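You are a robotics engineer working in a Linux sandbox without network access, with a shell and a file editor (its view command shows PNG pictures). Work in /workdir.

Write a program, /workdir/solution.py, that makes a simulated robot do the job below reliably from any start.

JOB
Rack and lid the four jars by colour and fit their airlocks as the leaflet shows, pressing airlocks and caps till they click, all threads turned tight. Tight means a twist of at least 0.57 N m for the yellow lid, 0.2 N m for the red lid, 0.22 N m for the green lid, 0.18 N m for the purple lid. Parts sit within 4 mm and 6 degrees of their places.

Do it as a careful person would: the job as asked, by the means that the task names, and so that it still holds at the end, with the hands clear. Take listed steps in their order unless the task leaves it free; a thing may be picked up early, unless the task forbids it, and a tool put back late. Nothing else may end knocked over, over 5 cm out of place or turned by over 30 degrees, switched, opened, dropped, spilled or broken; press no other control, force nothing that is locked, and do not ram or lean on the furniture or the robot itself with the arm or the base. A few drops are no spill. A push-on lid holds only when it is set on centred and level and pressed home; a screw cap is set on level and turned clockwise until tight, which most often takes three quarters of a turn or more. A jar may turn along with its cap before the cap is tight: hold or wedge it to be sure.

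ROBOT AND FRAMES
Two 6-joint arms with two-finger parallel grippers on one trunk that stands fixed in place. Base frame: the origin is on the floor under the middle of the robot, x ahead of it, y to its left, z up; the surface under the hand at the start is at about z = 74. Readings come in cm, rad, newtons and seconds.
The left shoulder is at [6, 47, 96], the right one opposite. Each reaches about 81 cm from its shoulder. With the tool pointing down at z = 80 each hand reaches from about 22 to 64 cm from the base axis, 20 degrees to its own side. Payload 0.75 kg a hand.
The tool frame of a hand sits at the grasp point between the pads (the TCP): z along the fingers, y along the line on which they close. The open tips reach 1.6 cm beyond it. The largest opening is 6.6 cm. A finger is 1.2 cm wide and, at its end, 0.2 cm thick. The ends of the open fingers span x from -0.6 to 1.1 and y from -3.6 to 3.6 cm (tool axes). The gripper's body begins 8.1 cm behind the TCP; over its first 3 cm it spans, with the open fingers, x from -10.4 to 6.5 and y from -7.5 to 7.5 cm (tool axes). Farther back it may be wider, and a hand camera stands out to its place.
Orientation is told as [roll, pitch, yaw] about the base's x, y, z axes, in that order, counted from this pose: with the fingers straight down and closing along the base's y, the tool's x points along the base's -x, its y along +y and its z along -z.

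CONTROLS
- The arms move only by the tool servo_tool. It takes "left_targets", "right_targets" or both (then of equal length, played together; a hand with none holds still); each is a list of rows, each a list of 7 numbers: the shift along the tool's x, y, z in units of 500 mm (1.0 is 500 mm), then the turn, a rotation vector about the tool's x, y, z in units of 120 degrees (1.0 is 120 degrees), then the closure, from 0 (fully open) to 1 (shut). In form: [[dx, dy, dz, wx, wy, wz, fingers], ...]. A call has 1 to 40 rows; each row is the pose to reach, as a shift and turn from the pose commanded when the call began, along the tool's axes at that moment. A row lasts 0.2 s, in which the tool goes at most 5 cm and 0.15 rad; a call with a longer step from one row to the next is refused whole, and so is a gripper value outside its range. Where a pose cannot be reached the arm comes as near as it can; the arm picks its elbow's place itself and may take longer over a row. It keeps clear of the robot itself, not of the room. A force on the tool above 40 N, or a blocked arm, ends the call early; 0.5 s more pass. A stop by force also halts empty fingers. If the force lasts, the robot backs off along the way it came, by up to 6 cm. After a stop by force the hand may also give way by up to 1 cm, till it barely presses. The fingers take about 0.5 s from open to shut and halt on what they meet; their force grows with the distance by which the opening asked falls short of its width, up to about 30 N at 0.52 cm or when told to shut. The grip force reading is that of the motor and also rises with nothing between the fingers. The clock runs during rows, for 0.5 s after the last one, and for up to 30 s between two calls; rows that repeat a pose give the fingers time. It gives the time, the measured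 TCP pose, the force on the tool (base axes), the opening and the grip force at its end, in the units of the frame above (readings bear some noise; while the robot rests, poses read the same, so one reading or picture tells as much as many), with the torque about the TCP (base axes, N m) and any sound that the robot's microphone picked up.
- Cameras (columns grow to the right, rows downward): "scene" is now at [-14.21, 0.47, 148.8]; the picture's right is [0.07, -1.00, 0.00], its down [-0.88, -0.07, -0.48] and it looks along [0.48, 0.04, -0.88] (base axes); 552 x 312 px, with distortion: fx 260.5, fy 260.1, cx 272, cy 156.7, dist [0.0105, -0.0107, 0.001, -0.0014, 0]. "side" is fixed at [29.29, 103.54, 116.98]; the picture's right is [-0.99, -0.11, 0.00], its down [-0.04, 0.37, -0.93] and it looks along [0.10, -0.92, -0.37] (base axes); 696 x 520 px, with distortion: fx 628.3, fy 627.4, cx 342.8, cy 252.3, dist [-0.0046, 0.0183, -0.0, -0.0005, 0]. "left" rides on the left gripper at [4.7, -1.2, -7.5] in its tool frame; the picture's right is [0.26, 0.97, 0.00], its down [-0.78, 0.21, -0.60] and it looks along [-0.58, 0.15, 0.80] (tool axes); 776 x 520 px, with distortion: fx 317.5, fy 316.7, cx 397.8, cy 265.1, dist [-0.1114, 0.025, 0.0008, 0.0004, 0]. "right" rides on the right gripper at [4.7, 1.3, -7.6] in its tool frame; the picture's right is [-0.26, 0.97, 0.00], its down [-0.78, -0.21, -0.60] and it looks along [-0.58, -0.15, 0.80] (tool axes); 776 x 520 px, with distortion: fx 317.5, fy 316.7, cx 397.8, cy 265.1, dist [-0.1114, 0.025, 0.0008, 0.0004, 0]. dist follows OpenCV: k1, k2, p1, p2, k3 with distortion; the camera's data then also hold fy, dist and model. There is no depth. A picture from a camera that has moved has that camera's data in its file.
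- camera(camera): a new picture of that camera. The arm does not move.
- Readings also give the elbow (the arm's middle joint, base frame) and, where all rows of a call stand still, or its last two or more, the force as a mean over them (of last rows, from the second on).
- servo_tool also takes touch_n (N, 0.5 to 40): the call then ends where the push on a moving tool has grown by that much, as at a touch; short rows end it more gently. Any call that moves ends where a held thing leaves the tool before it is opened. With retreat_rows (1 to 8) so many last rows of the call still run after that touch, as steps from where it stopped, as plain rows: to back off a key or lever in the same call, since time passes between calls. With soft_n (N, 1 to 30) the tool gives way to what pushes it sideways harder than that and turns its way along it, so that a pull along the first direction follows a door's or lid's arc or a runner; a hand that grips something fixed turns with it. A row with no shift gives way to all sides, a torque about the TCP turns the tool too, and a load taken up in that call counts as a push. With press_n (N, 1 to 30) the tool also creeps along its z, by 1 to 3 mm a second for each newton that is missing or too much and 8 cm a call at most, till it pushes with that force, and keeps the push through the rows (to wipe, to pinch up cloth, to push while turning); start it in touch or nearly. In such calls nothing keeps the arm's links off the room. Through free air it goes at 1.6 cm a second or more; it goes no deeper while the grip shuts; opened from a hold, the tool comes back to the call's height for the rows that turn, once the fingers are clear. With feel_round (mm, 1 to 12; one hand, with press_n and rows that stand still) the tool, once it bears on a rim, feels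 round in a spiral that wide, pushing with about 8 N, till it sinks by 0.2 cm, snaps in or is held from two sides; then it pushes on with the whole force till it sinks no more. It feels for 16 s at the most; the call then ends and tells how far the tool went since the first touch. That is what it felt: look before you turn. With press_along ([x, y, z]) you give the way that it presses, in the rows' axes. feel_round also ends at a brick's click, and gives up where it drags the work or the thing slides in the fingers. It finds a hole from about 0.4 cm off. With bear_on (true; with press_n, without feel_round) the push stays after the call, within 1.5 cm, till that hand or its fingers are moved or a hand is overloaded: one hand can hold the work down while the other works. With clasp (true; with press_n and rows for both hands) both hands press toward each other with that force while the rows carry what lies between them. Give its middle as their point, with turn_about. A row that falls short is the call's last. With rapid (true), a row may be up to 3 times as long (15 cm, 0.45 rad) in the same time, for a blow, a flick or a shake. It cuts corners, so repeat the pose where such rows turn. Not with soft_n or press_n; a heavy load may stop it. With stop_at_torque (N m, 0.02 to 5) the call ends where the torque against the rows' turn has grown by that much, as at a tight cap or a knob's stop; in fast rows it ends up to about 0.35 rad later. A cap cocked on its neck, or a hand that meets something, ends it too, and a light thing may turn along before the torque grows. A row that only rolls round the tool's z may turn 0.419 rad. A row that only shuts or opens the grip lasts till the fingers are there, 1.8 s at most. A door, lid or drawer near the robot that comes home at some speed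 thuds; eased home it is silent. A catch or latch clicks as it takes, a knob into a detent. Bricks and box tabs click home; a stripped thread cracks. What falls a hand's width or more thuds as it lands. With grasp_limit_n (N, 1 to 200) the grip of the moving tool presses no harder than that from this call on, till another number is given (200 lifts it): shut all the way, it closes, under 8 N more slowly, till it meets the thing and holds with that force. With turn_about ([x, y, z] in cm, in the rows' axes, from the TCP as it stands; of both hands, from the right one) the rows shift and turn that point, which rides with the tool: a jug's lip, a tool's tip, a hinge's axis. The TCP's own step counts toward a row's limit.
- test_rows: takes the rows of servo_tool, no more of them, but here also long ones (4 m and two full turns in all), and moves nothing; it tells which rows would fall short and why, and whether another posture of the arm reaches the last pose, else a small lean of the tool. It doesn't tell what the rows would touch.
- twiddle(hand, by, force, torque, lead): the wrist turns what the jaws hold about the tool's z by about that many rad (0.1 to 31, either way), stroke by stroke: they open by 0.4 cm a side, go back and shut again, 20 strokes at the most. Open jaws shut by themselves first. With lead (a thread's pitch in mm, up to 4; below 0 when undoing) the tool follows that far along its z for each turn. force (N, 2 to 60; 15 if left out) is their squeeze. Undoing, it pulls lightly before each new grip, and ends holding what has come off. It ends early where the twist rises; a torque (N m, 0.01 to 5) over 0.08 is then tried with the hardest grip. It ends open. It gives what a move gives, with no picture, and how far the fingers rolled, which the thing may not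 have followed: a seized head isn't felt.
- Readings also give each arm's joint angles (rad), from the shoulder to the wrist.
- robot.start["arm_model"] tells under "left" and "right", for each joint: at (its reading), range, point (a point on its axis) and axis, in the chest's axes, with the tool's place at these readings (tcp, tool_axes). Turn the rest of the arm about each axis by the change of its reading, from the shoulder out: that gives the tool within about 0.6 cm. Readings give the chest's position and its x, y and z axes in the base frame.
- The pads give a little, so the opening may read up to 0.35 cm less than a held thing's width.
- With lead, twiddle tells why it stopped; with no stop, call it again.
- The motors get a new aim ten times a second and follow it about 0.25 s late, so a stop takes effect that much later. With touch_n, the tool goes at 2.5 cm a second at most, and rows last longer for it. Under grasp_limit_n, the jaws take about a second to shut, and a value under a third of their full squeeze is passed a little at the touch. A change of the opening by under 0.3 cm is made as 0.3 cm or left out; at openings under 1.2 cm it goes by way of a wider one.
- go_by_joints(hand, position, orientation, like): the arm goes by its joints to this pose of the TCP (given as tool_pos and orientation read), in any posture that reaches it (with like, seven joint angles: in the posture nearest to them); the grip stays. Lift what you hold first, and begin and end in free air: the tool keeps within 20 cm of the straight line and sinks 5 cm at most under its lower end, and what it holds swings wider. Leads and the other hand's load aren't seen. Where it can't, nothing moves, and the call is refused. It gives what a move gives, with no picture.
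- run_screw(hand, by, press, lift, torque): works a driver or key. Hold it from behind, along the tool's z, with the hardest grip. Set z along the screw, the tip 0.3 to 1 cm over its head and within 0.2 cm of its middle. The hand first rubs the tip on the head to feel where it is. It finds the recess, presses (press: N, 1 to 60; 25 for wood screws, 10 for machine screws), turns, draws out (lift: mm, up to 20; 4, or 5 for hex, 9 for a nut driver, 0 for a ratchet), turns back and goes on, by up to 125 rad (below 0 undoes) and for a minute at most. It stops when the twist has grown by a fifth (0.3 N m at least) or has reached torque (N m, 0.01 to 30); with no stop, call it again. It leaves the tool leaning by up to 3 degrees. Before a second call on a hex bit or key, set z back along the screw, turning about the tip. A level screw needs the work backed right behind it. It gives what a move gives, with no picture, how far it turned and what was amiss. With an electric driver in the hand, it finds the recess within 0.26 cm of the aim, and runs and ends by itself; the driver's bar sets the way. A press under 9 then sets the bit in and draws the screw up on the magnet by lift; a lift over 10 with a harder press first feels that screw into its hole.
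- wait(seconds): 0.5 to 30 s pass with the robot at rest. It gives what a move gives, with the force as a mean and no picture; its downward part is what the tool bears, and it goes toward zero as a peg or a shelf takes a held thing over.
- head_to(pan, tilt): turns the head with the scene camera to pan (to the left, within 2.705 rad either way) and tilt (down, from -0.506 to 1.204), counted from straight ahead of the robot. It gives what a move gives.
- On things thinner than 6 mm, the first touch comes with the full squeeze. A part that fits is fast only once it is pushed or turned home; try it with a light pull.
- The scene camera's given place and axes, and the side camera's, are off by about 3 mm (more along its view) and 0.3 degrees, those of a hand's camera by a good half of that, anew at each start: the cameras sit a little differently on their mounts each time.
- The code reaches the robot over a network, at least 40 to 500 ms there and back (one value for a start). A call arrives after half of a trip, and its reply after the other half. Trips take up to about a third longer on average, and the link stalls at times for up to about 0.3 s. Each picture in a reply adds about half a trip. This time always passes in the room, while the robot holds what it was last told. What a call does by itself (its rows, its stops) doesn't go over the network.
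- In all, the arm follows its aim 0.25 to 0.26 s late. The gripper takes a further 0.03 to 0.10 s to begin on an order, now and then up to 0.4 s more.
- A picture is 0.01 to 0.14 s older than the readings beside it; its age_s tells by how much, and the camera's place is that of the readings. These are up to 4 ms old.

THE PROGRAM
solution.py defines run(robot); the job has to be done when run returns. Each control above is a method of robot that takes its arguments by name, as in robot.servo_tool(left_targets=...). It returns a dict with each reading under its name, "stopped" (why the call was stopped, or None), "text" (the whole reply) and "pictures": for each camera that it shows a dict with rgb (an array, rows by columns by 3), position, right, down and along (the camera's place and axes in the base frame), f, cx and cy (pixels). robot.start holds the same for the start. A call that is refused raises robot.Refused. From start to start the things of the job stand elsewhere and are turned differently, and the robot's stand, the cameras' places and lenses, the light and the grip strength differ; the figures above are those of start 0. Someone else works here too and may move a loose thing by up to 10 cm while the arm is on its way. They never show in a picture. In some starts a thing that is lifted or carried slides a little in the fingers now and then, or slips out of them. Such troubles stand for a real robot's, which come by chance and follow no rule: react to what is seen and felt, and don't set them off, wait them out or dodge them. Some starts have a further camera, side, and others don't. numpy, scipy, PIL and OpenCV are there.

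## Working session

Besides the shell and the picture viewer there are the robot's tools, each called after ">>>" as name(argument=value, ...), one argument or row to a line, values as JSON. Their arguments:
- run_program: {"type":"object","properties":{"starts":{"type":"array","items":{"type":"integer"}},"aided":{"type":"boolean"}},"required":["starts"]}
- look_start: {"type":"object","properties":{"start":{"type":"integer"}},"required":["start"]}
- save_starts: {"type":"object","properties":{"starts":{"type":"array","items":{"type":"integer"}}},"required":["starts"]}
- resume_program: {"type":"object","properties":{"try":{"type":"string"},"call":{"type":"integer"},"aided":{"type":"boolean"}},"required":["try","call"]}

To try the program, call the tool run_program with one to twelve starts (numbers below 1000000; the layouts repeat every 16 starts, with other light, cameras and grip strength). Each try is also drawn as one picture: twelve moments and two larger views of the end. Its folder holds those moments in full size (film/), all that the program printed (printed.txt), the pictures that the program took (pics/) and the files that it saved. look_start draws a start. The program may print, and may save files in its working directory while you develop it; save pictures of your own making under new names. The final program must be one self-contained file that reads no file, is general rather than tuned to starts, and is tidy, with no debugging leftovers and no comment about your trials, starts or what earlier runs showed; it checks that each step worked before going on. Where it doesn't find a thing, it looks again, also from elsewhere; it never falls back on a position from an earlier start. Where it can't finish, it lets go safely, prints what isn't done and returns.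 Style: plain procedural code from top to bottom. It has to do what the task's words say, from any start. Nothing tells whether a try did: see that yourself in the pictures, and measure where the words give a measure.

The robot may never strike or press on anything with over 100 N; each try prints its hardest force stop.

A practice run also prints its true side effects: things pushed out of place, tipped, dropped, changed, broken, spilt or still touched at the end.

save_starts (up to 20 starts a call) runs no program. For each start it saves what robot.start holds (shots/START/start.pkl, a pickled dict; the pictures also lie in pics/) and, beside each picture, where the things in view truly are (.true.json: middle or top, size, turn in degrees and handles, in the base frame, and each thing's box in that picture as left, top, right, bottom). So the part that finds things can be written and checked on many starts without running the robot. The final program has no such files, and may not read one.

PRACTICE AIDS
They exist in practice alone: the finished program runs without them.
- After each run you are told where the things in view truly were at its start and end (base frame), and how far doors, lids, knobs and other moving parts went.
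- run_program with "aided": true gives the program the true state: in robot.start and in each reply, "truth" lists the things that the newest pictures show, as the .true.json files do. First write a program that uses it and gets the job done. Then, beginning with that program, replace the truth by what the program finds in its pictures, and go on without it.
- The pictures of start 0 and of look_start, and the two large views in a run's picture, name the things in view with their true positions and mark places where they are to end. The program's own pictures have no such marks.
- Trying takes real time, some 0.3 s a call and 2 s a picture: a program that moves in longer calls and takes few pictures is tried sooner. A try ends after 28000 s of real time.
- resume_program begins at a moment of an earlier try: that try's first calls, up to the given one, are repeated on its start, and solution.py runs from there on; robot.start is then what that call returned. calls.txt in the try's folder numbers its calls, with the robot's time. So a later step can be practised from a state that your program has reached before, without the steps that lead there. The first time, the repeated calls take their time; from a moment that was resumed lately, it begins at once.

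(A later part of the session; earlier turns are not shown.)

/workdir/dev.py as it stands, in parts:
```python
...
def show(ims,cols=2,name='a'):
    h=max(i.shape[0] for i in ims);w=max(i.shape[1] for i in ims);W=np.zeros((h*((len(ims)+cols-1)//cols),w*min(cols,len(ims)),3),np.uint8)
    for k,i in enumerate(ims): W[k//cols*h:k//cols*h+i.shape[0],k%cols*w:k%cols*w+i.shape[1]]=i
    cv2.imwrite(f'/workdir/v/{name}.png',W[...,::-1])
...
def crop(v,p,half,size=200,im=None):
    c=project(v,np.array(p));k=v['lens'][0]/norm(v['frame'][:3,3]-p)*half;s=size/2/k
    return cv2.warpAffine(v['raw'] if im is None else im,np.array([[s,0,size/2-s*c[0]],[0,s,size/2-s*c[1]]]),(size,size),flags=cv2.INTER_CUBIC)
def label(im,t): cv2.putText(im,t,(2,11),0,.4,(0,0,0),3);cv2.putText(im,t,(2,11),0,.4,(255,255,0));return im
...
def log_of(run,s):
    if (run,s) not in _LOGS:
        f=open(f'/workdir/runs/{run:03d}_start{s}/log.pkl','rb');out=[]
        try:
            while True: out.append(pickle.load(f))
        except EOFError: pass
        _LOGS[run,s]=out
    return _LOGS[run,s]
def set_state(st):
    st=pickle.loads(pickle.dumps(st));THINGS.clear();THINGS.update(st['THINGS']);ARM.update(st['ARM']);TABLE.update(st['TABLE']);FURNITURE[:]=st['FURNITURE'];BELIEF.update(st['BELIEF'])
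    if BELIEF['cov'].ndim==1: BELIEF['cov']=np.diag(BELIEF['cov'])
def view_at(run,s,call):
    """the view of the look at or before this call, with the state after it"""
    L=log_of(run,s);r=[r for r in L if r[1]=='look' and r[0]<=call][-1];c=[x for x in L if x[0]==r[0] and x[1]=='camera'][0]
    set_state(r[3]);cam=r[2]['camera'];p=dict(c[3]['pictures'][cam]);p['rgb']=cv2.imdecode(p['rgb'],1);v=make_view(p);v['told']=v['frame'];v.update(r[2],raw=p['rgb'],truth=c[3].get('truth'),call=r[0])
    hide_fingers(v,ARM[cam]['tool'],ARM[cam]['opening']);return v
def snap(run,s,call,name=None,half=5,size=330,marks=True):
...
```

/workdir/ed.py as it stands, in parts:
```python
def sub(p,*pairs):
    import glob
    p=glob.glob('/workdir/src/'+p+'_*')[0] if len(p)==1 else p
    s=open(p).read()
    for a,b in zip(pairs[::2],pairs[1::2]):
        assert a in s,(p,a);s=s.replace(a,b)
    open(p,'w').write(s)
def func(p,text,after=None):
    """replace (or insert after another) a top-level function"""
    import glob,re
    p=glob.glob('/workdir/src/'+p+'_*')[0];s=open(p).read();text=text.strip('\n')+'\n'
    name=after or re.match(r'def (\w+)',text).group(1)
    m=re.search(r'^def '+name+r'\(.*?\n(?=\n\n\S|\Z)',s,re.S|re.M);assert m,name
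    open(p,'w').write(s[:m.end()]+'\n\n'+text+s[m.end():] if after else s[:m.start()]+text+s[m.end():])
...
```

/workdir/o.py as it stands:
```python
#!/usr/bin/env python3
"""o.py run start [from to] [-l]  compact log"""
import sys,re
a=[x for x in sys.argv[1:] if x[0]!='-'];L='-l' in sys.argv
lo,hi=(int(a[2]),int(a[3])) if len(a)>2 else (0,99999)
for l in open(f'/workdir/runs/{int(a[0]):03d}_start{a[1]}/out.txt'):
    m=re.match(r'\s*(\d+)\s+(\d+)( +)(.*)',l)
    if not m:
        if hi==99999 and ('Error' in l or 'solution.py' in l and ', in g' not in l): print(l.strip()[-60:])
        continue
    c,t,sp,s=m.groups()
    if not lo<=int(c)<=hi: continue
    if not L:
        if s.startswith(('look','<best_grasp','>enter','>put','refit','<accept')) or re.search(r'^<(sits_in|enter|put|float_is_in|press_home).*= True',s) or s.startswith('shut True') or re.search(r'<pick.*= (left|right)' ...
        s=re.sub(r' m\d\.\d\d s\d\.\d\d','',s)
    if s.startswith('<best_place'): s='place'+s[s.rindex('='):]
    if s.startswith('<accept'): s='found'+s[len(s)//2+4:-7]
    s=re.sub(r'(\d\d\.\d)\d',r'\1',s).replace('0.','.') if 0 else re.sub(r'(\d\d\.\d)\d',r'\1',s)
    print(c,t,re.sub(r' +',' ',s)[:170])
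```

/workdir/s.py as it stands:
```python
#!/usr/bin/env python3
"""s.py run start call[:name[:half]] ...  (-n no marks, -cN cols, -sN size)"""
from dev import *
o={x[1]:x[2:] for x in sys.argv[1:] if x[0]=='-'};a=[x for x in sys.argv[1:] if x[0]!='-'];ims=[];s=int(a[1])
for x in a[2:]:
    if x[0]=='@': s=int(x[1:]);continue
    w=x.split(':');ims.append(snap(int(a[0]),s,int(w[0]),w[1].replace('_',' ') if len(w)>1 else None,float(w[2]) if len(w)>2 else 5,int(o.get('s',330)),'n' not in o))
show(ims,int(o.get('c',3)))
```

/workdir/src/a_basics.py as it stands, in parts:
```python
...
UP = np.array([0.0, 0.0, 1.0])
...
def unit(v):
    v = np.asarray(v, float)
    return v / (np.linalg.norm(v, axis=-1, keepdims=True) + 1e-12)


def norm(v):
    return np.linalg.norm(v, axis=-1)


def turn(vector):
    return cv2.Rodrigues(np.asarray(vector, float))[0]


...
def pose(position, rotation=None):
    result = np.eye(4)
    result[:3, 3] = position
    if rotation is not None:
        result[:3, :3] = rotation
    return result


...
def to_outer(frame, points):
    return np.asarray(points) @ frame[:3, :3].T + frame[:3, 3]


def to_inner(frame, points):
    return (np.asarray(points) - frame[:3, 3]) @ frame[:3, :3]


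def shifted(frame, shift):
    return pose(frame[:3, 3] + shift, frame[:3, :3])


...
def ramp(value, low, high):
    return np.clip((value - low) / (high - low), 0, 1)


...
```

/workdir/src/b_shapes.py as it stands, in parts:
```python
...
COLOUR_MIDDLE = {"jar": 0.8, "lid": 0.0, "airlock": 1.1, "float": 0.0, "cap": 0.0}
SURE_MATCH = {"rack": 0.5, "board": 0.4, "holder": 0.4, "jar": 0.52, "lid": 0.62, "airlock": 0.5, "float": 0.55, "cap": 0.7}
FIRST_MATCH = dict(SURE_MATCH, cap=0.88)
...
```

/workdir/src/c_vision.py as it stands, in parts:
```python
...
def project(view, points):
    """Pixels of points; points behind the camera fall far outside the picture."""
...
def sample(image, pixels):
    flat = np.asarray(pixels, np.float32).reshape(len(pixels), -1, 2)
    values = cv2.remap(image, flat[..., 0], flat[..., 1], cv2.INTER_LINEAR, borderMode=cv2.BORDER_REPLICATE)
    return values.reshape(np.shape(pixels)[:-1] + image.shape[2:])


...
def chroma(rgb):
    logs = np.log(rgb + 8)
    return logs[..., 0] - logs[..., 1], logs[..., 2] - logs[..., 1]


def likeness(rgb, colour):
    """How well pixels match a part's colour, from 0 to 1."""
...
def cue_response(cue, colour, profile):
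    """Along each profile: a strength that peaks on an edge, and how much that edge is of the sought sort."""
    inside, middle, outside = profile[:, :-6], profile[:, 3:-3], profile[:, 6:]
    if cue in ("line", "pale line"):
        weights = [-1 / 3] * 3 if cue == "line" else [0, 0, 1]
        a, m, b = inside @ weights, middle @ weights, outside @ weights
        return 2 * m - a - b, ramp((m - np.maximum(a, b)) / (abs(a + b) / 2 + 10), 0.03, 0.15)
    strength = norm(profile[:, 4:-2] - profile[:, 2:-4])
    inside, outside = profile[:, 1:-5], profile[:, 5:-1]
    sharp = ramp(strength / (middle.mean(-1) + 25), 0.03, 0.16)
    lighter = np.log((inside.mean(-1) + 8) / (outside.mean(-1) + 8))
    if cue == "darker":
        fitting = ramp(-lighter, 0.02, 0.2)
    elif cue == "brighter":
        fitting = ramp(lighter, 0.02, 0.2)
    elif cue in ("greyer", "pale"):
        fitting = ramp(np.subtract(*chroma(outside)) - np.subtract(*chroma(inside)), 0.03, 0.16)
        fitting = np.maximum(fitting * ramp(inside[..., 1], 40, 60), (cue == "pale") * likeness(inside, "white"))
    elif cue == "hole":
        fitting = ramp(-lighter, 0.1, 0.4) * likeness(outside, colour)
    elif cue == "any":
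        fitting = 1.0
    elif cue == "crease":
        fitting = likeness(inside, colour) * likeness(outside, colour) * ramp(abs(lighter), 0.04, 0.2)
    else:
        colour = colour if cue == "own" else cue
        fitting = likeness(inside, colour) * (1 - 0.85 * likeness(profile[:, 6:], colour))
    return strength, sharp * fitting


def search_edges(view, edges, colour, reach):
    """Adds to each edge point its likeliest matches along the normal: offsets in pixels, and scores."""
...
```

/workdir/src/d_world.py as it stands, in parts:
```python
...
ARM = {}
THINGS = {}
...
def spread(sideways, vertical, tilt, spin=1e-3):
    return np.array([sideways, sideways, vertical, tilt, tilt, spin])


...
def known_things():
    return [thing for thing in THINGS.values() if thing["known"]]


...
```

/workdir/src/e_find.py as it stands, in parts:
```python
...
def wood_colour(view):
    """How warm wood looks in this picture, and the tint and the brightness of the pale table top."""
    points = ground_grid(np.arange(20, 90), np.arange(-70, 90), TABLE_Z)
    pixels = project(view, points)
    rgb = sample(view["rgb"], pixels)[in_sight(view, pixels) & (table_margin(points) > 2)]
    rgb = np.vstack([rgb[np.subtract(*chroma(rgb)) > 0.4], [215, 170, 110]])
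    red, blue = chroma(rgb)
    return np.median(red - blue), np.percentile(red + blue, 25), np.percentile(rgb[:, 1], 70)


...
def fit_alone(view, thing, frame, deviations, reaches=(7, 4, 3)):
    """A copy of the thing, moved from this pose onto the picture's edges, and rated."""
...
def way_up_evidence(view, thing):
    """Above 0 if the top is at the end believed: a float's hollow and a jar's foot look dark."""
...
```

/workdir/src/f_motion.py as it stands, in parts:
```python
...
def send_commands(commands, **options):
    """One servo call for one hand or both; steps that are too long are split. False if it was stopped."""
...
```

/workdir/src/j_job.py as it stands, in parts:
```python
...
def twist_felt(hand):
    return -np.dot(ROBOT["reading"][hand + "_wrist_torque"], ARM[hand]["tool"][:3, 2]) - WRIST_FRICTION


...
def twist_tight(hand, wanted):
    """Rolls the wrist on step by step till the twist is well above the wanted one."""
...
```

```bash
cd /workdir && cat ed.py && python3 - <<'E'
from ed import *
func('j','''def twist_tight(hand, wanted):
    """Rolls the wrist on step by step till the twist is well above the wanted one."""
    twists = [0.0, 0.0]
    while min(twists[-2:]) < wanted + 0.2 and len(twists) < 20 and ARM[hand]["angles"][5] < 2.7:
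        step = np.clip((wanted + 0.35 - twists[-1]) / 4, 0.01, 0.12)
        send_commands({hand: [ARM[hand]["command"] @ pose(0, turn(share * step * UP)) for share in (0.5, 1, 1)]})
        twists.append(twist_felt(hand))
    send_commands({hand: [ARM[hand]["command"] @ pose(0, turn(-twists[-1] / 25 * UP))] * 2})
    return np.minimum(twists[1:], twists[:-1]).max() > wanted + 0.1
''')
E
./o.py 14 1 680 705 -l | cut -c1-150; ./s.py 14 1 690:airlock_3:9 693:airlock_3:7 696:airlock_3:7 700:airlock_3:9
```

```text
def sub(p,*pairs):
    import glob
    p=glob.glob('/workdir/src/'+p+'_*')[0] if len(p)==1 else p
    s=open(p).read()
    for a,b in zip(pairs[::2],pairs[1::2]):
        assert a in s,(p,a);s=s.replace(a,b)
    open(p,'w').write(s)
def func(p,text,after=None):
    """replace (or insert after another) a top-level function"""
    import glob,re
    p=glob.glob('/workdir/src/'+p+'_*')[0];s=open(p).read();text=text.strip('\n')+'\n'
    name=after or re.match(r'def (\w+)',text).group(1)
    m=re.search(r'^def '+name+r'\(.*?\n(?=\n\n\S|\Z)',s,re.S|re.M);assert m,name
    open(p,'w').write(s[:m.end()]+'\n\n'+text+s[m.end():] if after else s[:m.start()]+text+s[m.end():])
def drop(p,name):
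    import glob,re
    p=glob.glob('/workdir/src/'+p+'_*')[0];s=open(p).read()
    m=re.search(r'\n\n^def '+name+r'\(.*?\n(?=\n\n\S|\Z)',s,re.S|re.M);assert m,name
    open(p,'w').write(s[:m.start()]+s[m.end():])
682 1133 look r airlock 4(33.0,-2.47,89.4) t0 m0.41 s0.75 rack m0.87 in(1.89,-0.07,3.39)
682 1133 <enter = True
684 1136 !! None ['heard: snap'] [[-0.4, 0.4, 0.1], [-2.4, -2.5, 22.1]]
685 1139 <press_home right airlock 4(32.9,-2.60,88.7) t0 m0.41 s0.75 @green lid(32.9,-2.47,88.7) t0 = True
688 1143 look r airlock 4(32.9,-2.62,88.7) t1 m0.61 s0.84 rack m0.95
688 1143 <sits_in airlock 4(32.9,-2.62,88.7) t1 m0.61 s0.84 @green lid(32.9,-2.47,88.7) t0 2.40 = True
688 1143 <put = True
688 1143 <best_grasp airlock 3(57.0,-34.3,76.8) t90 m0.75 s0.57 = grasp right g0 sl90 c33.8 o4.6
688 1143 >bring airlock 3(57.0,-34.3,76.8) t90 m0.75 s0.57 @purple lid(33.0,-11.4,88.8) t0 
688 1143 <best_grasp airlock 3(57.0,-34.3,76.8) t90 m0.75 s0.57 = grasp right g0 sl90 c33.8 o4.6
690 1149 look r airlock 3(57.0,-34.4,76.8) t90 m0.84 s0.87 rack m0.00
692 1151 look r airlock 3(56.9,-34.4,76.9) t90 m0.84 s0.73 rack m0.00
695 1155 refit m0.28 (0.24,-0.11,0.16) airlock 3(57.2,-34.5,77.0) t92 m0.90 s0.69
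695 1155 look r airlock 3(57.2,-34.5,77.0) t92 m0.90 s0.69 rack m0.00
697 1158 <lose airlock 3(59.1,-34.7,77.1) t92 m0.90 s0.69 = None
697 1158 <holds_still right airlock 3(59.1,-34.7,77.1) t92 m0.90 s0.69 = False
697 1158 shut False 0.0 21.8
698 1160 <lose airlock 3(59.1,-34.7,77.1) t92 m0.90 s0.69 = None
700 1162 look r airlock 3(59.1,-34.7,77.1) t92 m0.90 s0.69 rack m0.00
700 1162 <pick airlock 3(59.1,-34.7,77.1) t92 m0.90 s0.69 = None
700 1162 >search 
705 1170 look r rack m0.99
```

View /workdir/v/a.png

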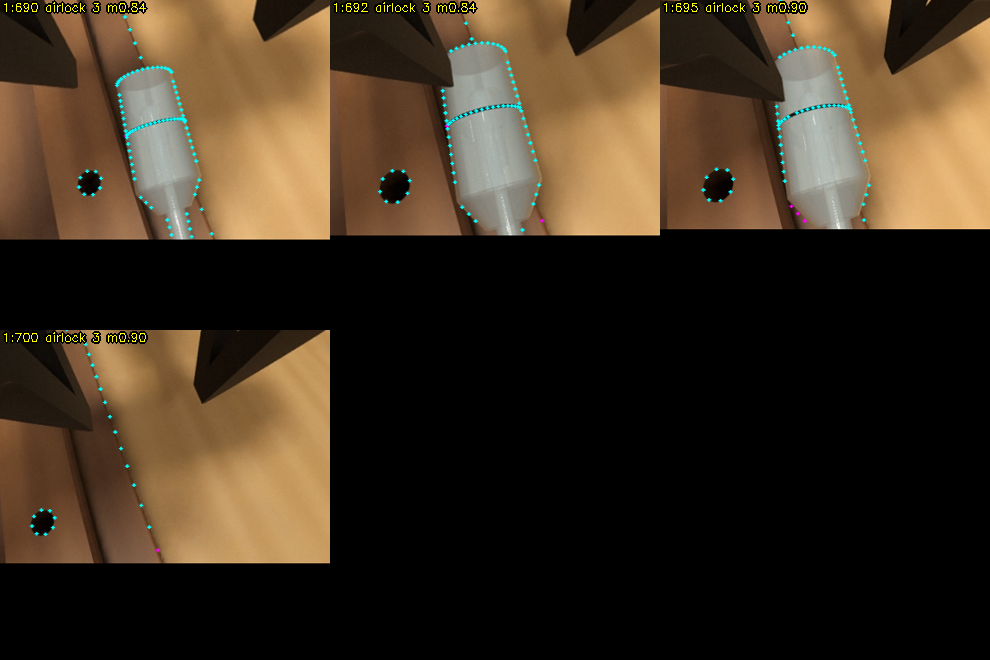

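```bash
cd /workdir && ls runs/014_start1; grep -i -E "airlock|side effect|dropped" runs/014_start1/*.txt | grep -v out.txt | cut -c1-260 | head -12; cat lst.py; python3 - <<'E'
from dev import *
for r in log_of(14,1):
    if 694<=r[0]<=760 and r[1]=='camera':
        print(r[0],r[2],[(np.round(x['centre'],1).tolist(),x['tilt']) for x in r[3].get('truth',[]) if 'airlock' in x['name'] and x['tilt']>20])
E
```

```text
calls.txt
film
film.png
log.pkl
out.txt
pics
printed.txt
solution.py
runs/014_start1/printed.txt:Not done: the purple jar, from its step 'airlock' on.
import json,glob,sys,pickle
for s in map(int,sys.argv[1:]):
    T={}
    for f in glob.glob(f'shots/{s}/pics/*.true.json'):
        for t in json.load(open(f))['things']:
            T[(t['name'],tuple(t['centre']))]=t
    st=pickle.load(open(f'shots/{s}/start.pkl','rb'))
    print('== start',s,list(st['pictures']),st['left_tool_pos'],st['right_tool_pos'],st['chest position'],st['chest axes'][0],st['head pan, tilt'],st['arm_model']['left']['point'][1], st['pictures']['scene']['position'],[ (c,p['f'],p['rgb'].shape) for c,p in st['pictures'].items()])
    for k in sorted(T):
        t=T[k]; print('  ',t['name'],t['centre'],t['size'],t['yaw'],t['tilt'],t['foot_top_z'],{a:b for a,b in t.items() if a not in('name','centre','size','yaw','tilt','foot_top_z','box')} or '')
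695 {'camera': 'right'} []
700 {'camera': 'right'} []
703 {'camera': 'scene'} []
705 {'camera': 'right'} []
707 {'camera': 'right'} []
709 {'camera': 'right'} []
711 {'camera': 'right'} []
713 {'camera': 'right'} []
715 {'camera': 'right'} []
717 {'camera': 'right'} []
719 {'camera': 'right'} []
721 {'camera': 'right'} []
723 {'camera': 'right'} []
725 {'camera': 'right'} []
727 {'camera': 'right'} []
729 {'camera': 'right'} []
731 {'camera': 'right'} []
733 {'camera': 'right'} []
735 {'camera': 'right'} []
737 {'camera': 'right'} []
739 {'camera': 'right'} []
741 {'camera': 'right'} []
744 {'camera': 'left'} []
747 {'camera': 'right'} []
750 {'camera': 'left'} []
752 {'camera': 'left'} []
754 {'camera': 'left'} []
757 {'camera': 'right'} []
759 {'camera': 'right'} []
```

```bash
cd /workdir && python3 - <<'E'
from dev import *
ims=[]
for s,c in ((1,703),(2,0),(12,0),(8,0)):
    r=[r for r in log_of(14,s) if r[0]>=c and r[1]=='camera' and r[2]['camera']=='scene'][0]
    ims.append(label(cv2.imdecode(r[3]['pictures']['scene']['rgb'],1),f'{s}:{r[0]}'))
show(ims)
E
```

```text
(no output)
```

View /workdir/v/a.png

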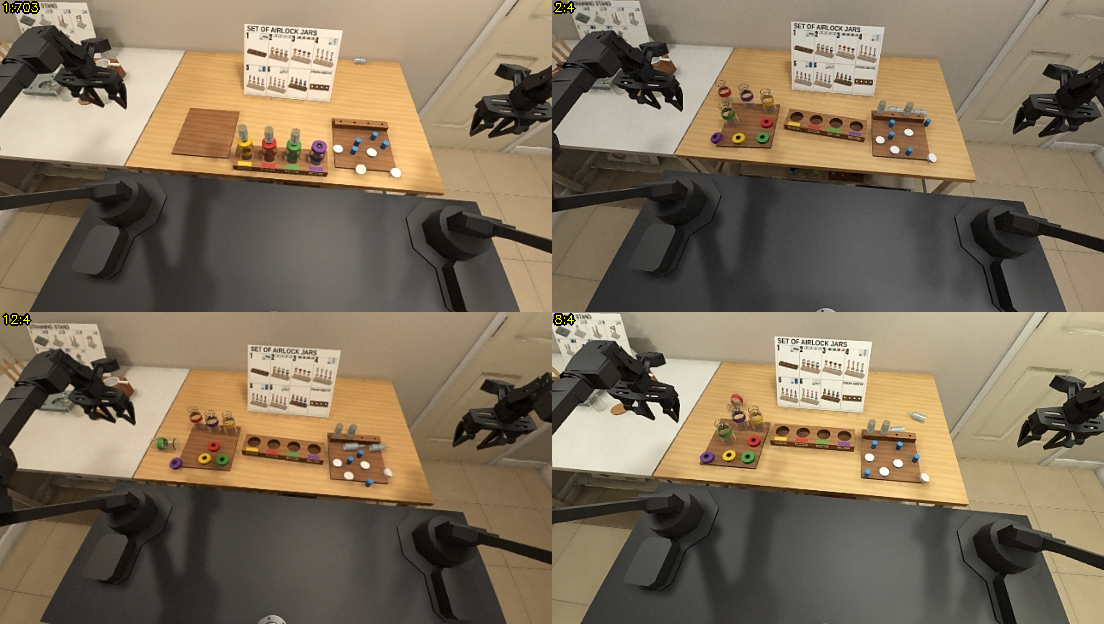

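```bash
cd /workdir && python3 - <<'E'
from dev import *
for c in (690,692,695):
    v=view_at(14,1,c);T=ARM['right']['tool'];H=THINGS['holder']['pose'];o=ARM['right']['opening']
    print(c,'tips',to_inner(H,to_outer(T,[[.3,o/2,1.8],[.3,-o/2,1.8]])),'axis y',H[:3,:3].T@T[:3,1],'part',to_inner(H,THINGS['airlock 3']['pose'][:3,3]),H[:3,:3].T@THINGS['airlock 3']['pose'][:3,2])
for r in log_of(14,1):
    if 692<=r[0]<=698 and r[1]=='servo_tool': print(r[0],r[3]['right_tool_pos'],r[3]['right_ft_force'],r[3]['right_grip_width'])
for run,s in [(14,1),(14,2),(14,7),(14,8),(14,9),(14,11),(14,12)]:
    st=[r for r in log_of(run,s) if r[1]=='checkpoint'][0][3];set_state(st);H=THINGS['holder']['pose']
    print(s,H[:2,3],[(t['name'],to_inner(H,t['pose'][:3,3]).round(1).tolist(),(H[:3,:3].T@t['pose'][:3,2]).round(1).tolist()) for t in known_things() if t['kind'] in('airlock','float','cap') and t['pose'][2,2]<.95])
E
./s.py 14 2 615:airlock_2:12 618:airlock_2:12 645:airlock_2:9 @12 890:float_3:9 -n -c4 -s280
```

```text
690 tips [[ 0.28  9.86  8.8 ]
 [ 1.16 16.36  8.95]] axis y [-0.13 -0.99 -0.02] part [ 3.3  11.87  2.41] [-0.99  0.13 -0.01]
692 tips [[ 0.19 11.36  4.61]
 [ 0.78 15.89  4.75]] axis y [-0.13 -0.99 -0.03] part [ 3.31 11.84  2.43] [-0.99  0.13 -0.01]
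695 tips [[ 0.19 11.4   3.19]
 [ 0.78 16.01  3.38]] axis y [-0.13 -0.99 -0.04] part [ 3.42 12.07  2.59] [-0.99  0.15 -0.04]
693 [57.97, -31.51, 79.93] [-9.8, -2.0, -1.4] 4.57
694 [58.32, -31.34, 79.28] [-14.2, -3.1, 12.5] 4.65
696 [59.01, -31.4, 79.53] [-18.3, -5.5, 6.3] 4.58
697 [58.95, -31.33, 79.29] [-12.2, -2.8, 2.3] 0.0
698 [58.93, -31.35, 79.29] [-13.3, -5.2, -0.8] 4.59
1 [ 45.03 -31.21] [('airlock 3', [3.3, 12.1, 2.2], [-1.0, 0.2, -0.0]), ('airlock 4', [11.2, 11.9, 2.1], [1.0, -0.2, 0.0]), ('cap 3', [10.8, -13.6, 0.7], [0.1, -0.3, 0.9])]
2 [ 49.55 -26.48] [('airlock 2', [-2.6, 12.6, 2.2], [1.0, -0.0, 0.0]), ('airlock 3', [8.4, 12.1, 2.1], [1.0, -0.1, 0.0]), ('cap 2', [11.7, -12.3, 0.2], [0.3, 0.3, 0.9])]
7 [ 43.93 -31.57] [('float 4', [0.2, 15.8, 0.4], [0.0, -1.0, 0.1]), ('airlock 4', [12.6, 23.8, 1.2], [1.0, -0.2, 0.0])]
8 [ 44.9  -21.21] [('airlock 3', [2.0, 12.2, 2.1], [1.0, 0.1, 0.0]), ('airlock 4', [13.6, 23.8, 0.9], [0.9, -0.4, 0.0]), ('cap 1', [12.8, -10.8, 0.4], [0.3, -0.0, 0.9])]
9 [ 39.31 -25.73] [('airlock 2', [3.5, 4.6, 2.2], [1.0, -0.1, 0.0]), ('airlock 4', [9.7, 12.2, 2.1], [1.0, -0.0, 0.0])]
11 [ 39.32 -25.96] [('float 3', [3.2, -14.7, 0.5], [-0.1, 1.0, -0.0])]
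12 [ 44.38 -30.97] [('float 3', [-0.0, 15.4, 0.6], [-0.1, 1.0, -0.1]), ('airlock 1', [-0.6, 4.0, 2.2], [-1.0, -0.2, 0.0]), ('airlock 4', [11.1, 4.7, 2.2], [-1.0, -0.2, 0.0]), ('cap 3', [-4.7, -11.5, 0.7], [0.4, 0.1, 0.9]), ('cap 4', [12.2, -8.0, 1.0], [0.5, -0.0, 0.9])]
```

View /workdir/v/a.png

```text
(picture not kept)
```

```bash
cd /workdir && cat > t26.py <<'E'
exec(open("dev.py").read())
ims=[]
for a in sys.argv[2:]:
    s,c,n=a.split(':');n=n.replace('_',' ');run=int(sys.argv[1]);s=int(s);c=int(c)
    _va=view_at
    def view_at(*x):
        v=_va(*x);THINGS[n]['known']=True;return v
    ims.append(snap(run,s,c,n,4.5,240));view_at=_va
    print(a,THINGS[n]['pose'][:3,3],THINGS[n]['pose'][:3,2],[(t['name'],t['pose'][:3,3].round(1).tolist(),round(t['match'],2)) for t in known_things() if t['kind']==THINGS[n]['kind'] and t['name']!=n and norm(t['pose'][:3,3]-THINGS[n]['pose'][:3,3])<4])
show(ims,4)
E
python3 t26.py 14 12:892:float_3 12:736:float_1 12:758:float_2 12:800:float_1 2:695:float_3 2:710:float_1 4:723:float_2 11:838:float_1; ./o.py 14 12 884 895 -l | cut -c1-130;  ./o.py 14 2 688 698 -l | cut -c1-130
```

```text
12:892:float_3 [ 60.03 -30.85  75.17] [ 0.99  0.14 -0.09] []
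12:736:float_1 [ 44.05 -32.28  76.78] [-0.04  0.01  1.  ] []
12:758:float_2 [ 39.99 -27.49  76.8 ] [-0.02  0.01  1.  ] []
12:800:float_1 [ 44.03 -32.24  76.8 ] [-0.02 -0.    1.  ] []
2:695:float_3 [ 46.16 -22.42  76.85] [ 0.02 -0.02  1.  ] []
2:710:float_1 [ 38.63 -29.05  76.78] [0.01 0.01 1.  ] []
4:723:float_2 [ 48.48 -40.63  76.66] [0.09 0.07 0.99] []
11:838:float_1 [ 41.22 -28.3   76.86] [-0.01 -0.01  1.  ] []
885 1509 look r float 2(34.1,-3.51,90.1) t0 m0.00 s0.00 err(-0.03,0.05,-0.06) T0 rack m0.89
885 1509 <float_is_in right float 2(34.1,-3.51,90.1) t0 m0.00 s0.00 err(-0.03,0.05,-0.06) T0 @airlock 4(34.1,-3.48,93.7) t0 = True
885 1509 <put = True
885 1509 <best_grasp float 3(60.0,-30.8,75.3) t95 m0.00 s0.00 err(0.05,0.01,0.20) T90 = grasp right g0 sl105 c20.0 o4.2
885 1509 >bring float 3(60.0,-30.8,75.3) t95 m0.00 s0.00 err(0.05,0.01,0.20) T90 @airlock 1(34.1,-12.3,93.7) t0 
885 1509 <best_grasp float 3(60.0,-30.8,75.3) t95 m0.00 s0.00 err(0.05,0.01,0.20) T90 = grasp right g0 sl105 c20.0 o4.2
887 1514 look r float 3(60.0,-30.8,75.2) t95 m0.54 s1.00 err(0.05,-0.01,0.10) T90 rack m0.00
889 1516 look r float 3(60.0,-30.8,75.1) t95 m0.43 s1.00 err(0.08,0.01,0.03) T90 rack m0.00
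892 1520 <lose float 3(60.0,-30.8,75.1) t95 m0.17 s1.00 err(0.08,0.01,0.03) T90 = None
892 1520 look r float 3(60.0,-30.8,75.1) t95 m0.17 s1.00 err(0.08,0.01,0.03) T90 rack m0.00
893 1522 <lose float 3(60.0,-30.8,75.1) t95 m0.17 s1.00 err(0.08,0.01,0.03) T90 = None
895 1524 look r float 3(60.0,-30.8,75.1) t95 m0.17 s1.00 err(0.08,0.01,0.03) T90 rack m0.00
895 1524 <pick float 3(60.0,-30.8,75.1) t95 m0.17 s1.00 err(0.08,0.01,0.03) T90 = None
895 1524 >search 
688 1298 found0 float 4(56.9,-39.7,75.6) t17 m0.97 s1.00 err(0.50,-0.36,-0.10) T0
688 1298 look r rack m0.00
688 1298 <search = True
688 1298 <best_grasp float 1(38.5,-28.9,76.6) t0 m0.00 s0.00 err(-0.06,0.19,-0.13) T0 = grasp right g0 sl55 c11.9 o4.2
688 1298 <best_grasp float 2(53.0,-23.1,76.8) t0 m0.49 s1.00 err(0.03,-0.02,0.14) T0 = grasp right g0 sl55 c12.0 o4.2
688 1298 <best_grasp float 3(46.1,-22.3,76.8) t1 m0.00 s0.00 err(0.05,0.04,0.07) T0 = grasp right g0 sl55 c11.7 o4.2
688 1298 <best_grasp float 4(56.6,-39.5,75.4) t0 m0.43 s1.00 err(0.22,-0.09,-0.28) T0 = grasp right g0 sl55 c12.2 o4.2
688 1298 >bring float 3(46.1,-22.3,76.8) t1 m0.00 s0.00 err(0.05,0.04,0.07) T0 @airlock 1(32.1,21.5,93.7) t0 
688 1298 <best_grasp float 3(46.1,-22.3,76.8) t1 m0.00 s0.00 err(0.05,0.04,0.07) T0 = grasp right g0 sl55 c11.7 o4.2
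690 1304 look r float 3(46.1,-22.4,76.8) t1 m0.40 s1.00 err(0.04,-0.00,0.13) T0 rack m0.00
692 1307 look r float 3(46.1,-22.4,76.8) t1 m0.39 s1.00 err(0.05,-0.00,0.13) T0 rack m0.00
695 1311 <lose float 3(46.1,-22.4,76.8) t1 m0.24 s0.74 err(0.04,-0.00,0.13) T0 = None
695 1311 look r float 3(46.1,-22.4,76.8) t1 m0.24 s0.74 err(0.04,-0.00,0.13) T0 rack m0.00
696 1313 <lose float 3(46.1,-22.4,76.8) t1 m0.24 s0.74 err(0.04,-0.00,0.13) T0 = None
698 1315 look r float 3(46.1,-22.4,76.8) t1 m0.24 s0.74 err(0.04,-0.00,0.13) T0 rack m0.00
698 1315 <pick float 3(46.1,-22.4,76.8) t1 m0.24 s0.74 err(0.04,-0.00,0.13) T0 = None
698 1315 >search 
```

View /workdir/v/a.png

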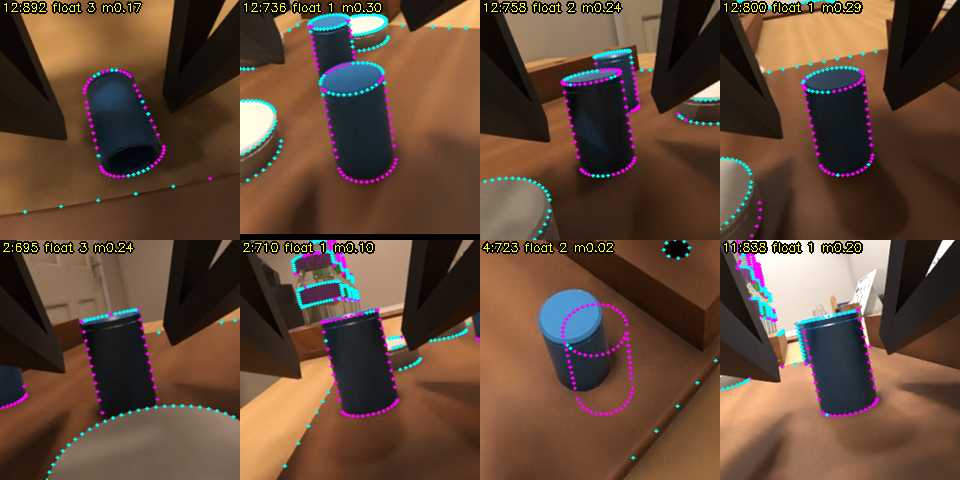

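```bash
cd /workdir && python3 - <<'E'
from ed import *
sub('c','''        fitting = likeness(inside, colour) * (1 - 0.85 * likeness(profile[:, 6:], colour))
''','''        fitting = likeness(inside, colour) * (1 - 0.85 * likeness(profile[:, 6:], colour))
        if colour == "blue":
            own, around = warmth_of(profile[:, :-6]), warmth_of(profile[:, 6:])
            fitting = np.maximum(fitting, ramp(around - own, 0.08, 0.25) * ramp(-own, -0.45, -0.25) * (lighter < 0.25))
''','''ramp(np.subtract(*chroma(outside)) - np.subtract(*chroma(inside)), 0.03, 0.16)''','''ramp(warmth_of(outside) - warmth_of(inside), 0.03, 0.16)''')
func('c','''def warmth_of(rgb):
    return np.subtract(*chroma(rgb))
''',after='chroma')
sub('e','rgb[np.subtract(*chroma(rgb)) > 0.4]','rgb[warmth_of(rgb) > 0.4]')
E
cat > t27.py <<'E'
exec(open("dev.py").read())
# float matches: logged vs now, and at displaced poses
run=14;old=[];new=[];off=[]
for s in (2,4,7,12):
    for r in [r for r in log_of(run,s) if r[1]=='look'][::2]:
        F=[t for t in r[3]['THINGS'].values() if t['kind']=='float' and t['known'] and t['share']>.55 and not t['fitted']]
        if not F: continue
        v=view_at(run,s,r[0])
        for t in F:
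            t=THINGS[t['name']]
            if norm(t['pose'][:3,3]-v['frame'][:3,3])>36: continue
            old.append(t['match']);new.append(fit_alone(v,t,t['pose'],spread(.1,.1,.03))['match'])
            q=fit_alone(v,t,shifted(t['pose'],[2.5,2.5,0]),spread(.6,.5,.15,.15),(7,4,3))
            if q['share']>.5: off.append(q['match'])
            if new[-1]<.45: print(s,r[0],t['name'],round(old[-1],2),round(new[-1],2),t['on'])
for x in (old,new,off): print(len(x),np.percentile(x,[1,5,25,50,75,95,99]))
E
python3 t27.py | tail -25
```

```text
236 [0.34 0.41 0.48 0.54 0.64 0.86 0.95]
236 [0.66 0.75 0.88 0.91 0.93 0.96 0.99]
202 [0.   0.   0.   0.   0.   0.06 0.22]
```

```bash
cd /workdir && python3 - <<'E'
from ed import *
sub('b','"float": 0.55','"float": 0.65')
E
./o.py 14 11 935 1003 -l | cut -c1-140 | sed 's/ rack m[0-9.]*//' | head -42; ./s.py 14 11 952:float_3:5 960:float_3:5 963:float_3:5 967:float_3:5 -c4 -s260
```

```text
937 1511 look r float 2(33.2,3.65,90.1) t0 m0.00 s0.00 err(-0.24,0.12,-0.09) T0
937 1511 <float_is_in right float 2(33.2,3.65,90.1) t0 m0.00 s0.00 err(-0.24,0.12,-0.09) T0 @airlock 3(33.3,3.75,93.7) t0 = True
937 1511 <put = True
937 1511 <best_grasp float 3(24.5,-29.1,75.0) t94 m0.00 s0.00 err(0.01,-0.02,-0.05) T89 = grasp right g0 sl55 c7.4 o4.2
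939 1516 refit m0.12 (-0.49,-0.92,-0.45) cap 2(31.4,-38.9,75.7) t18 m0.95 s0.47
939 1516 look r
942 1523 look r
944 1527 look r
944 1527 >bring float 3(24.6,-29.1,75.1) t93 m0.65 s1.00 err(0.06,0.04,0.03) T89 @airlock 4(33.4,-5.07,93.7) t0 
944 1527 <best_grasp float 3(24.6,-29.1,75.1) t93 m0.65 s1.00 err(0.06,0.04,0.03) T89 = grasp right g0 sl55 c7.8 o4.2
946 1530 look r float 3(24.6,-29.1,75.1) t92 m0.69 s1.00 err(0.07,0.05,0.00) T89
948 1532 look r float 3(24.6,-29.0,75.1) t91 m0.91 s1.00 err(0.07,0.05,-0.01) T89
950 1534 look r float 3(24.6,-29.0,75.1) t91 m0.85 s1.00 err(0.09,0.05,-0.02) T89
951 1536 shut True 1.99 32.9
953 1538 look r float 3(24.6,-29.1,78.9) t90 m0.91 s0.63 err(0.07,0.10,0.05) T90 in(0.71,-0.05,1.45)
953 1538 <pick float 3(24.6,-29.1,78.9) t90 m0.91 s0.63 err(0.07,0.10,0.05) T90 = right
953 1538 place= 5.01 @airlock 4(33.4,-5.07,93.7) t0 (33.3,-5.82,95.1)
953 1538 >put right float 3(24.6,-29.1,78.9) t90 m0.91 s0.63 err(0.07,0.10,0.05) T90 @airlock 4(33.4,-5.07,93.7) t0 (33.3,-5.82,95.1) True
956 1547 look r float 3(33.2,-4.86,97.3) t1 m0.75 s0.67 err(-0.08,0.13,0.06) T179 in(0.70,-0.05,1.49)
956 1547 >enter right float 3(33.2,-4.86,97.3) t1 m0.75 s0.67 err(-0.08,0.13,0.06) T179 @airlock 4(33.4,-5.07,93.7) t0 float 3(33.2,-4.86,97
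958 1549 look r float 3(33.2,-5.17,96.2) t0 m0.82 s0.67 err(-0.08,0.13,-0.04) T179 in(0.69,-0.06,1.51)
960 1550 look r float 3(33.3,-5.12,95.6) t0 m0.82 s0.63 err(-0.08,0.19,0.01) T180 in(0.69,-0.06,1.53)
964 1556 look r float 3(33.3,-5.23,93.8) t0 m0.78 s0.24 err(-0.03,0.17,-0.01) T180 in(0.69,-0.07,1.53)
964 1556 <enter = True
967 1559 look r float 3(33.3,-5.10,90.1) t0 m0.00 s0.00
967 1559 <float_is_in right float 3(33.3,-5.20,93.3) t3 m0.00 s0.00 err(-0.06,0.21,0.01) T180 @airlock 4(33.4,-5.07,93.7) t0 = False
967 1559 <put = False
967 1559 <best_grasp float 3(33.3,-5.20,93.3) t3 m0.00 s0.00 err(-0.06,0.21,0.01) T180 = grasp right g0 sl25 c0.0 o4.2
967 1559 >bring float 3(33.3,-5.20,93.3) t3 m0.00 s0.00 err(-0.06,0.21,0.01) T180 @airlock 4(33.3,-5.10,93.7) t0 
967 1559 <best_grasp float 3(33.3,-5.20,93.3) t3 m0.00 s0.00 err(-0.06,0.21,0.01) T180 = grasp right g0 sl25 c0.0 o4.2
969 1563 look r float 3(33.3,-5.30,93.2) t7 m0.79 s0.65 err(-0.03,0.10,-0.13) T180
971 1565 look r float 3(33.3,-5.32,93.2) t7 m0.73 s0.68 err(-0.04,0.08,-0.08) T180
973 1568 look r float 3(33.3,-5.34,93.2) t6 m0.61 s0.71 err(-0.04,0.06,-0.04) T180
974 1569 shut True 1.99 33.1
976 1571 look r float 3(33.4,-5.11,96.9) t3 m0.72 s0.46 err(0.06,0.18,-0.17) T178 in(0.41,-0.07,1.92)
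976 1571 <pick float 3(33.4,-5.11,96.9) t3 m0.72 s0.46 err(0.06,0.18,-0.17) T178 = right
976 1571 place= 0.23 @airlock 4(33.3,-5.10,93.7) t0 (33.1,-5.34,95.6)
976 1571 >put right float 3(33.4,-5.11,96.9) t3 m0.72 s0.46 err(0.06,0.18,-0.17) T178 @airlock 4(33.3,-5.10,93.7) t0 (33.1,-5.34,95.6) True
978 1573 look r float 3(33.2,-5.08,97.0) t1 m0.73 s0.53 err(0.06,0.21,-0.15) T178 in(0.40,-0.08,1.95)
978 1573 >enter right float 3(33.2,-5.08,97.0) t1 m0.73 s0.53 err(0.06,0.21,-0.15) T178 @airlock 4(33.3,-5.10,93.7) t0 float 3(33.2,-5.08,97
980 1574 look r float 3(33.2,-5.22,96.3) t0 m0.75 s0.49 err(0.17,0.26,-0.22) T178 in(0.39,-0.09,1.96)
982 1576 look r float 3(33.2,-5.07,95.5) t0 m0.76 s0.53 err(0.10,0.21,-0.18) T177 in(0.39,-0.09,1.96)
```

View /workdir/v/a.png

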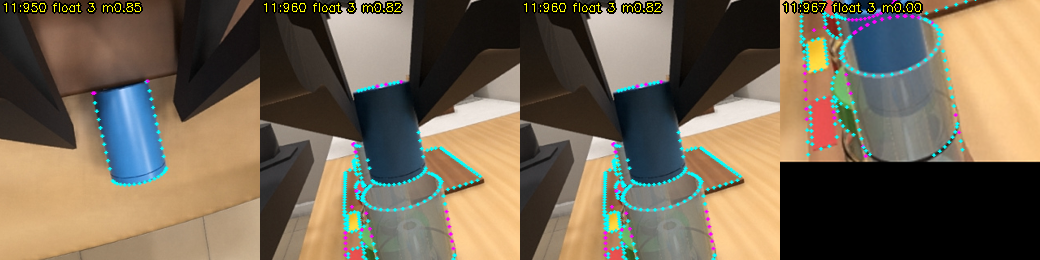

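```bash
cd /workdir && cat > t28.py <<'E'
exec(open("dev.py").read())
ims=[]
for run,s in ((14,11),(14,12),(14,7)):
    n=0
    for r in [r for r in log_of(run,s) if r[1]=='look']:
        F=[t for t in r[3]['THINGS'].values() if t['kind']=='float' and t['known'] and t['share']>.55 and t['on'] is None and t['pose'][2,2]<.6]
        if not F or n>7: continue
        v=view_at(run,s,r[0]);t=THINGS[F[0]['name']];d=norm(t['pose'][:3,3]-v['frame'][:3,3])
        if d>32: continue
        n+=1;im=crop(v,t['pose'][:3,3],2.6,150);c=project(v,t['pose'][:3,3]);q=project(v,to_outer(t['pose'],[0,0,2.3]));k=75/(v['lens'][0]/d*2.6)
        cv2.circle(im,tuple(((q-c)*k+75).astype(int).tolist()),3,(255,0,0),-1)
        ims.append(label(im[::-1,::-1].copy(),f'{s}:{r[0]} d{d:.0f} e{way_up_evidence(v,t):.1f}'))
show(ims,7)
E
python3 t28.py
```

```text
(no output)
```

View /workdir/v/a.png

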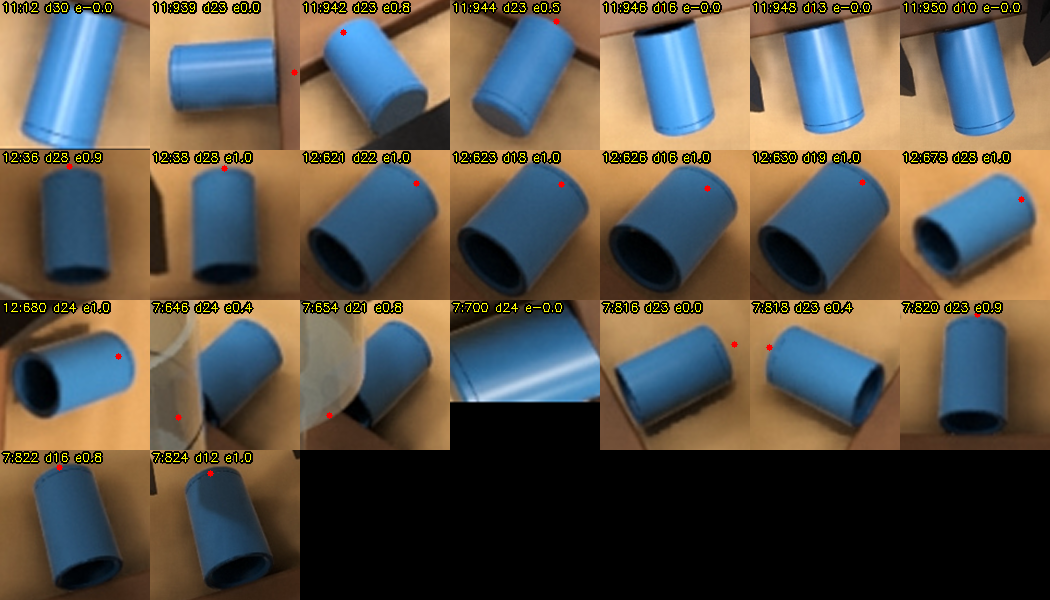

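```bash
cd /workdir && cat > t29.py <<'E'
exec(open("dev.py").read())
for run,s in ((14,11),(14,12),(14,7)):
    n=0
    for r in [r for r in log_of(run,s) if r[1]=='look']:
        F=[t for t in r[3]['THINGS'].values() if t['kind']=='float' and t['known'] and t['share']>.55 and t['on'] is None and t['pose'][2,2]<.6]
        if not F or n>7: continue
        v=view_at(run,s,r[0]);t=THINGS[F[0]['name']];d=norm(t['pose'][:3,3]-v['frame'][:3,3])
        if d>32: continue
        n+=1;t=fit_alone(v,t,t['pose'],spread(.1,.1,.03,.03));eye=to_inner(t['pose'],v['frame'][:3,3]);near=unit(eye*[1,1,0])
        arc=np.array([[[turn(a*UP)@near*1.06+e*z*UP for z in np.linspace(1.1,1.65,12)] for a in np.linspace(-.7,.7,15)] for e in (1,-1)])
        P=sample(v['rgb'],project(v,arc))[...,1:].mean((1,3))+8
        dip=(np.minimum(np.maximum.accumulate(P,1),np.maximum.accumulate(P[:,::-1],1)[:,::-1])/P).max(1)-1
        e,sd=sample(v['rgb'],project(v,to_outer(t['pose'],[1.7*np.sign(eye[2])*UP,near])))[:,2]+8
        print(s,r[0],'d%.0f'%d,'ez%.2f'%unit(eye)[2],'ratio %.2f'%(e/sd),'dip',(dip*100).round(1), P[int(s==11)].round().astype(int) if n in(3,6) else '')
E
python3 t29.py
```

```text
11 12 d30 ez0.04 ratio 0.47 dip [0. 0.] 
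11 939 d23 ez0.05 ratio 0.46 dip [0. 0.] 
11 942 d23 ez-0.61 ratio 0.33 dip [0.  0.1] [56 56 56 55 55 55 55 55 56 56 56 56]
11 944 d23 ez-0.41 ratio 0.36 dip [0. 0.] 
11 946 d16 ez0.26 ratio 0.10 dip [0. 0.] 
11 948 d13 ez0.18 ratio 0.17 dip [0. 0.] [172 172 172 172 172 172 172 172 172 172 172 173]
11 950 d10 ez0.23 ratio 0.13 dip [0. 0.] 
12 36 d28 ez-0.48 ratio 0.30 dip [0. 0.] 
12 38 d28 ez-0.53 ratio 0.19 dip [0. 0.] 
12 621 d22 ez-0.60 ratio 0.13 dip [0. 0.] [234 234 234 234 234 235 235 235 235 235 235 235]
12 623 d18 ez-0.66 ratio 0.15 dip [0. 0.] 
12 626 d16 ez-0.72 ratio 0.11 dip [0.1 0. ] 
12 630 d19 ez-0.65 ratio 0.15 dip [0. 0.] [66 67 67 68 69 70 72 74 76 78 80 82]
12 678 d28 ez-0.65 ratio 0.16 dip [0. 0.] 
12 680 d24 ez-0.74 ratio 0.09 dip [0. 0.] 
7 646 d24 ez0.53 ratio 0.59 dip [0.  0.2] 
7 654 d21 ez0.57 ratio 0.74 dip [0. 0.] 
7 700 d24 ez-0.09 ratio 0.55 dip [0. 0.] [104 104 104 104 104 105 105 105 105 105 105 105]
7 816 d23 ez-0.21 ratio 0.48 dip [0. 0.] 
7 818 d23 ez-0.39 ratio 0.38 dip [0. 0.] 
7 820 d23 ez-0.44 ratio 0.13 dip [0. 0.] [150 150 150 150 150 150 150 150 150 150 150 150]
7 822 d16 ez-0.46 ratio 0.17 dip [0. 0.] 
7 824 d12 ez-0.53 ratio 0.21 dip [0. 0.] 
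```

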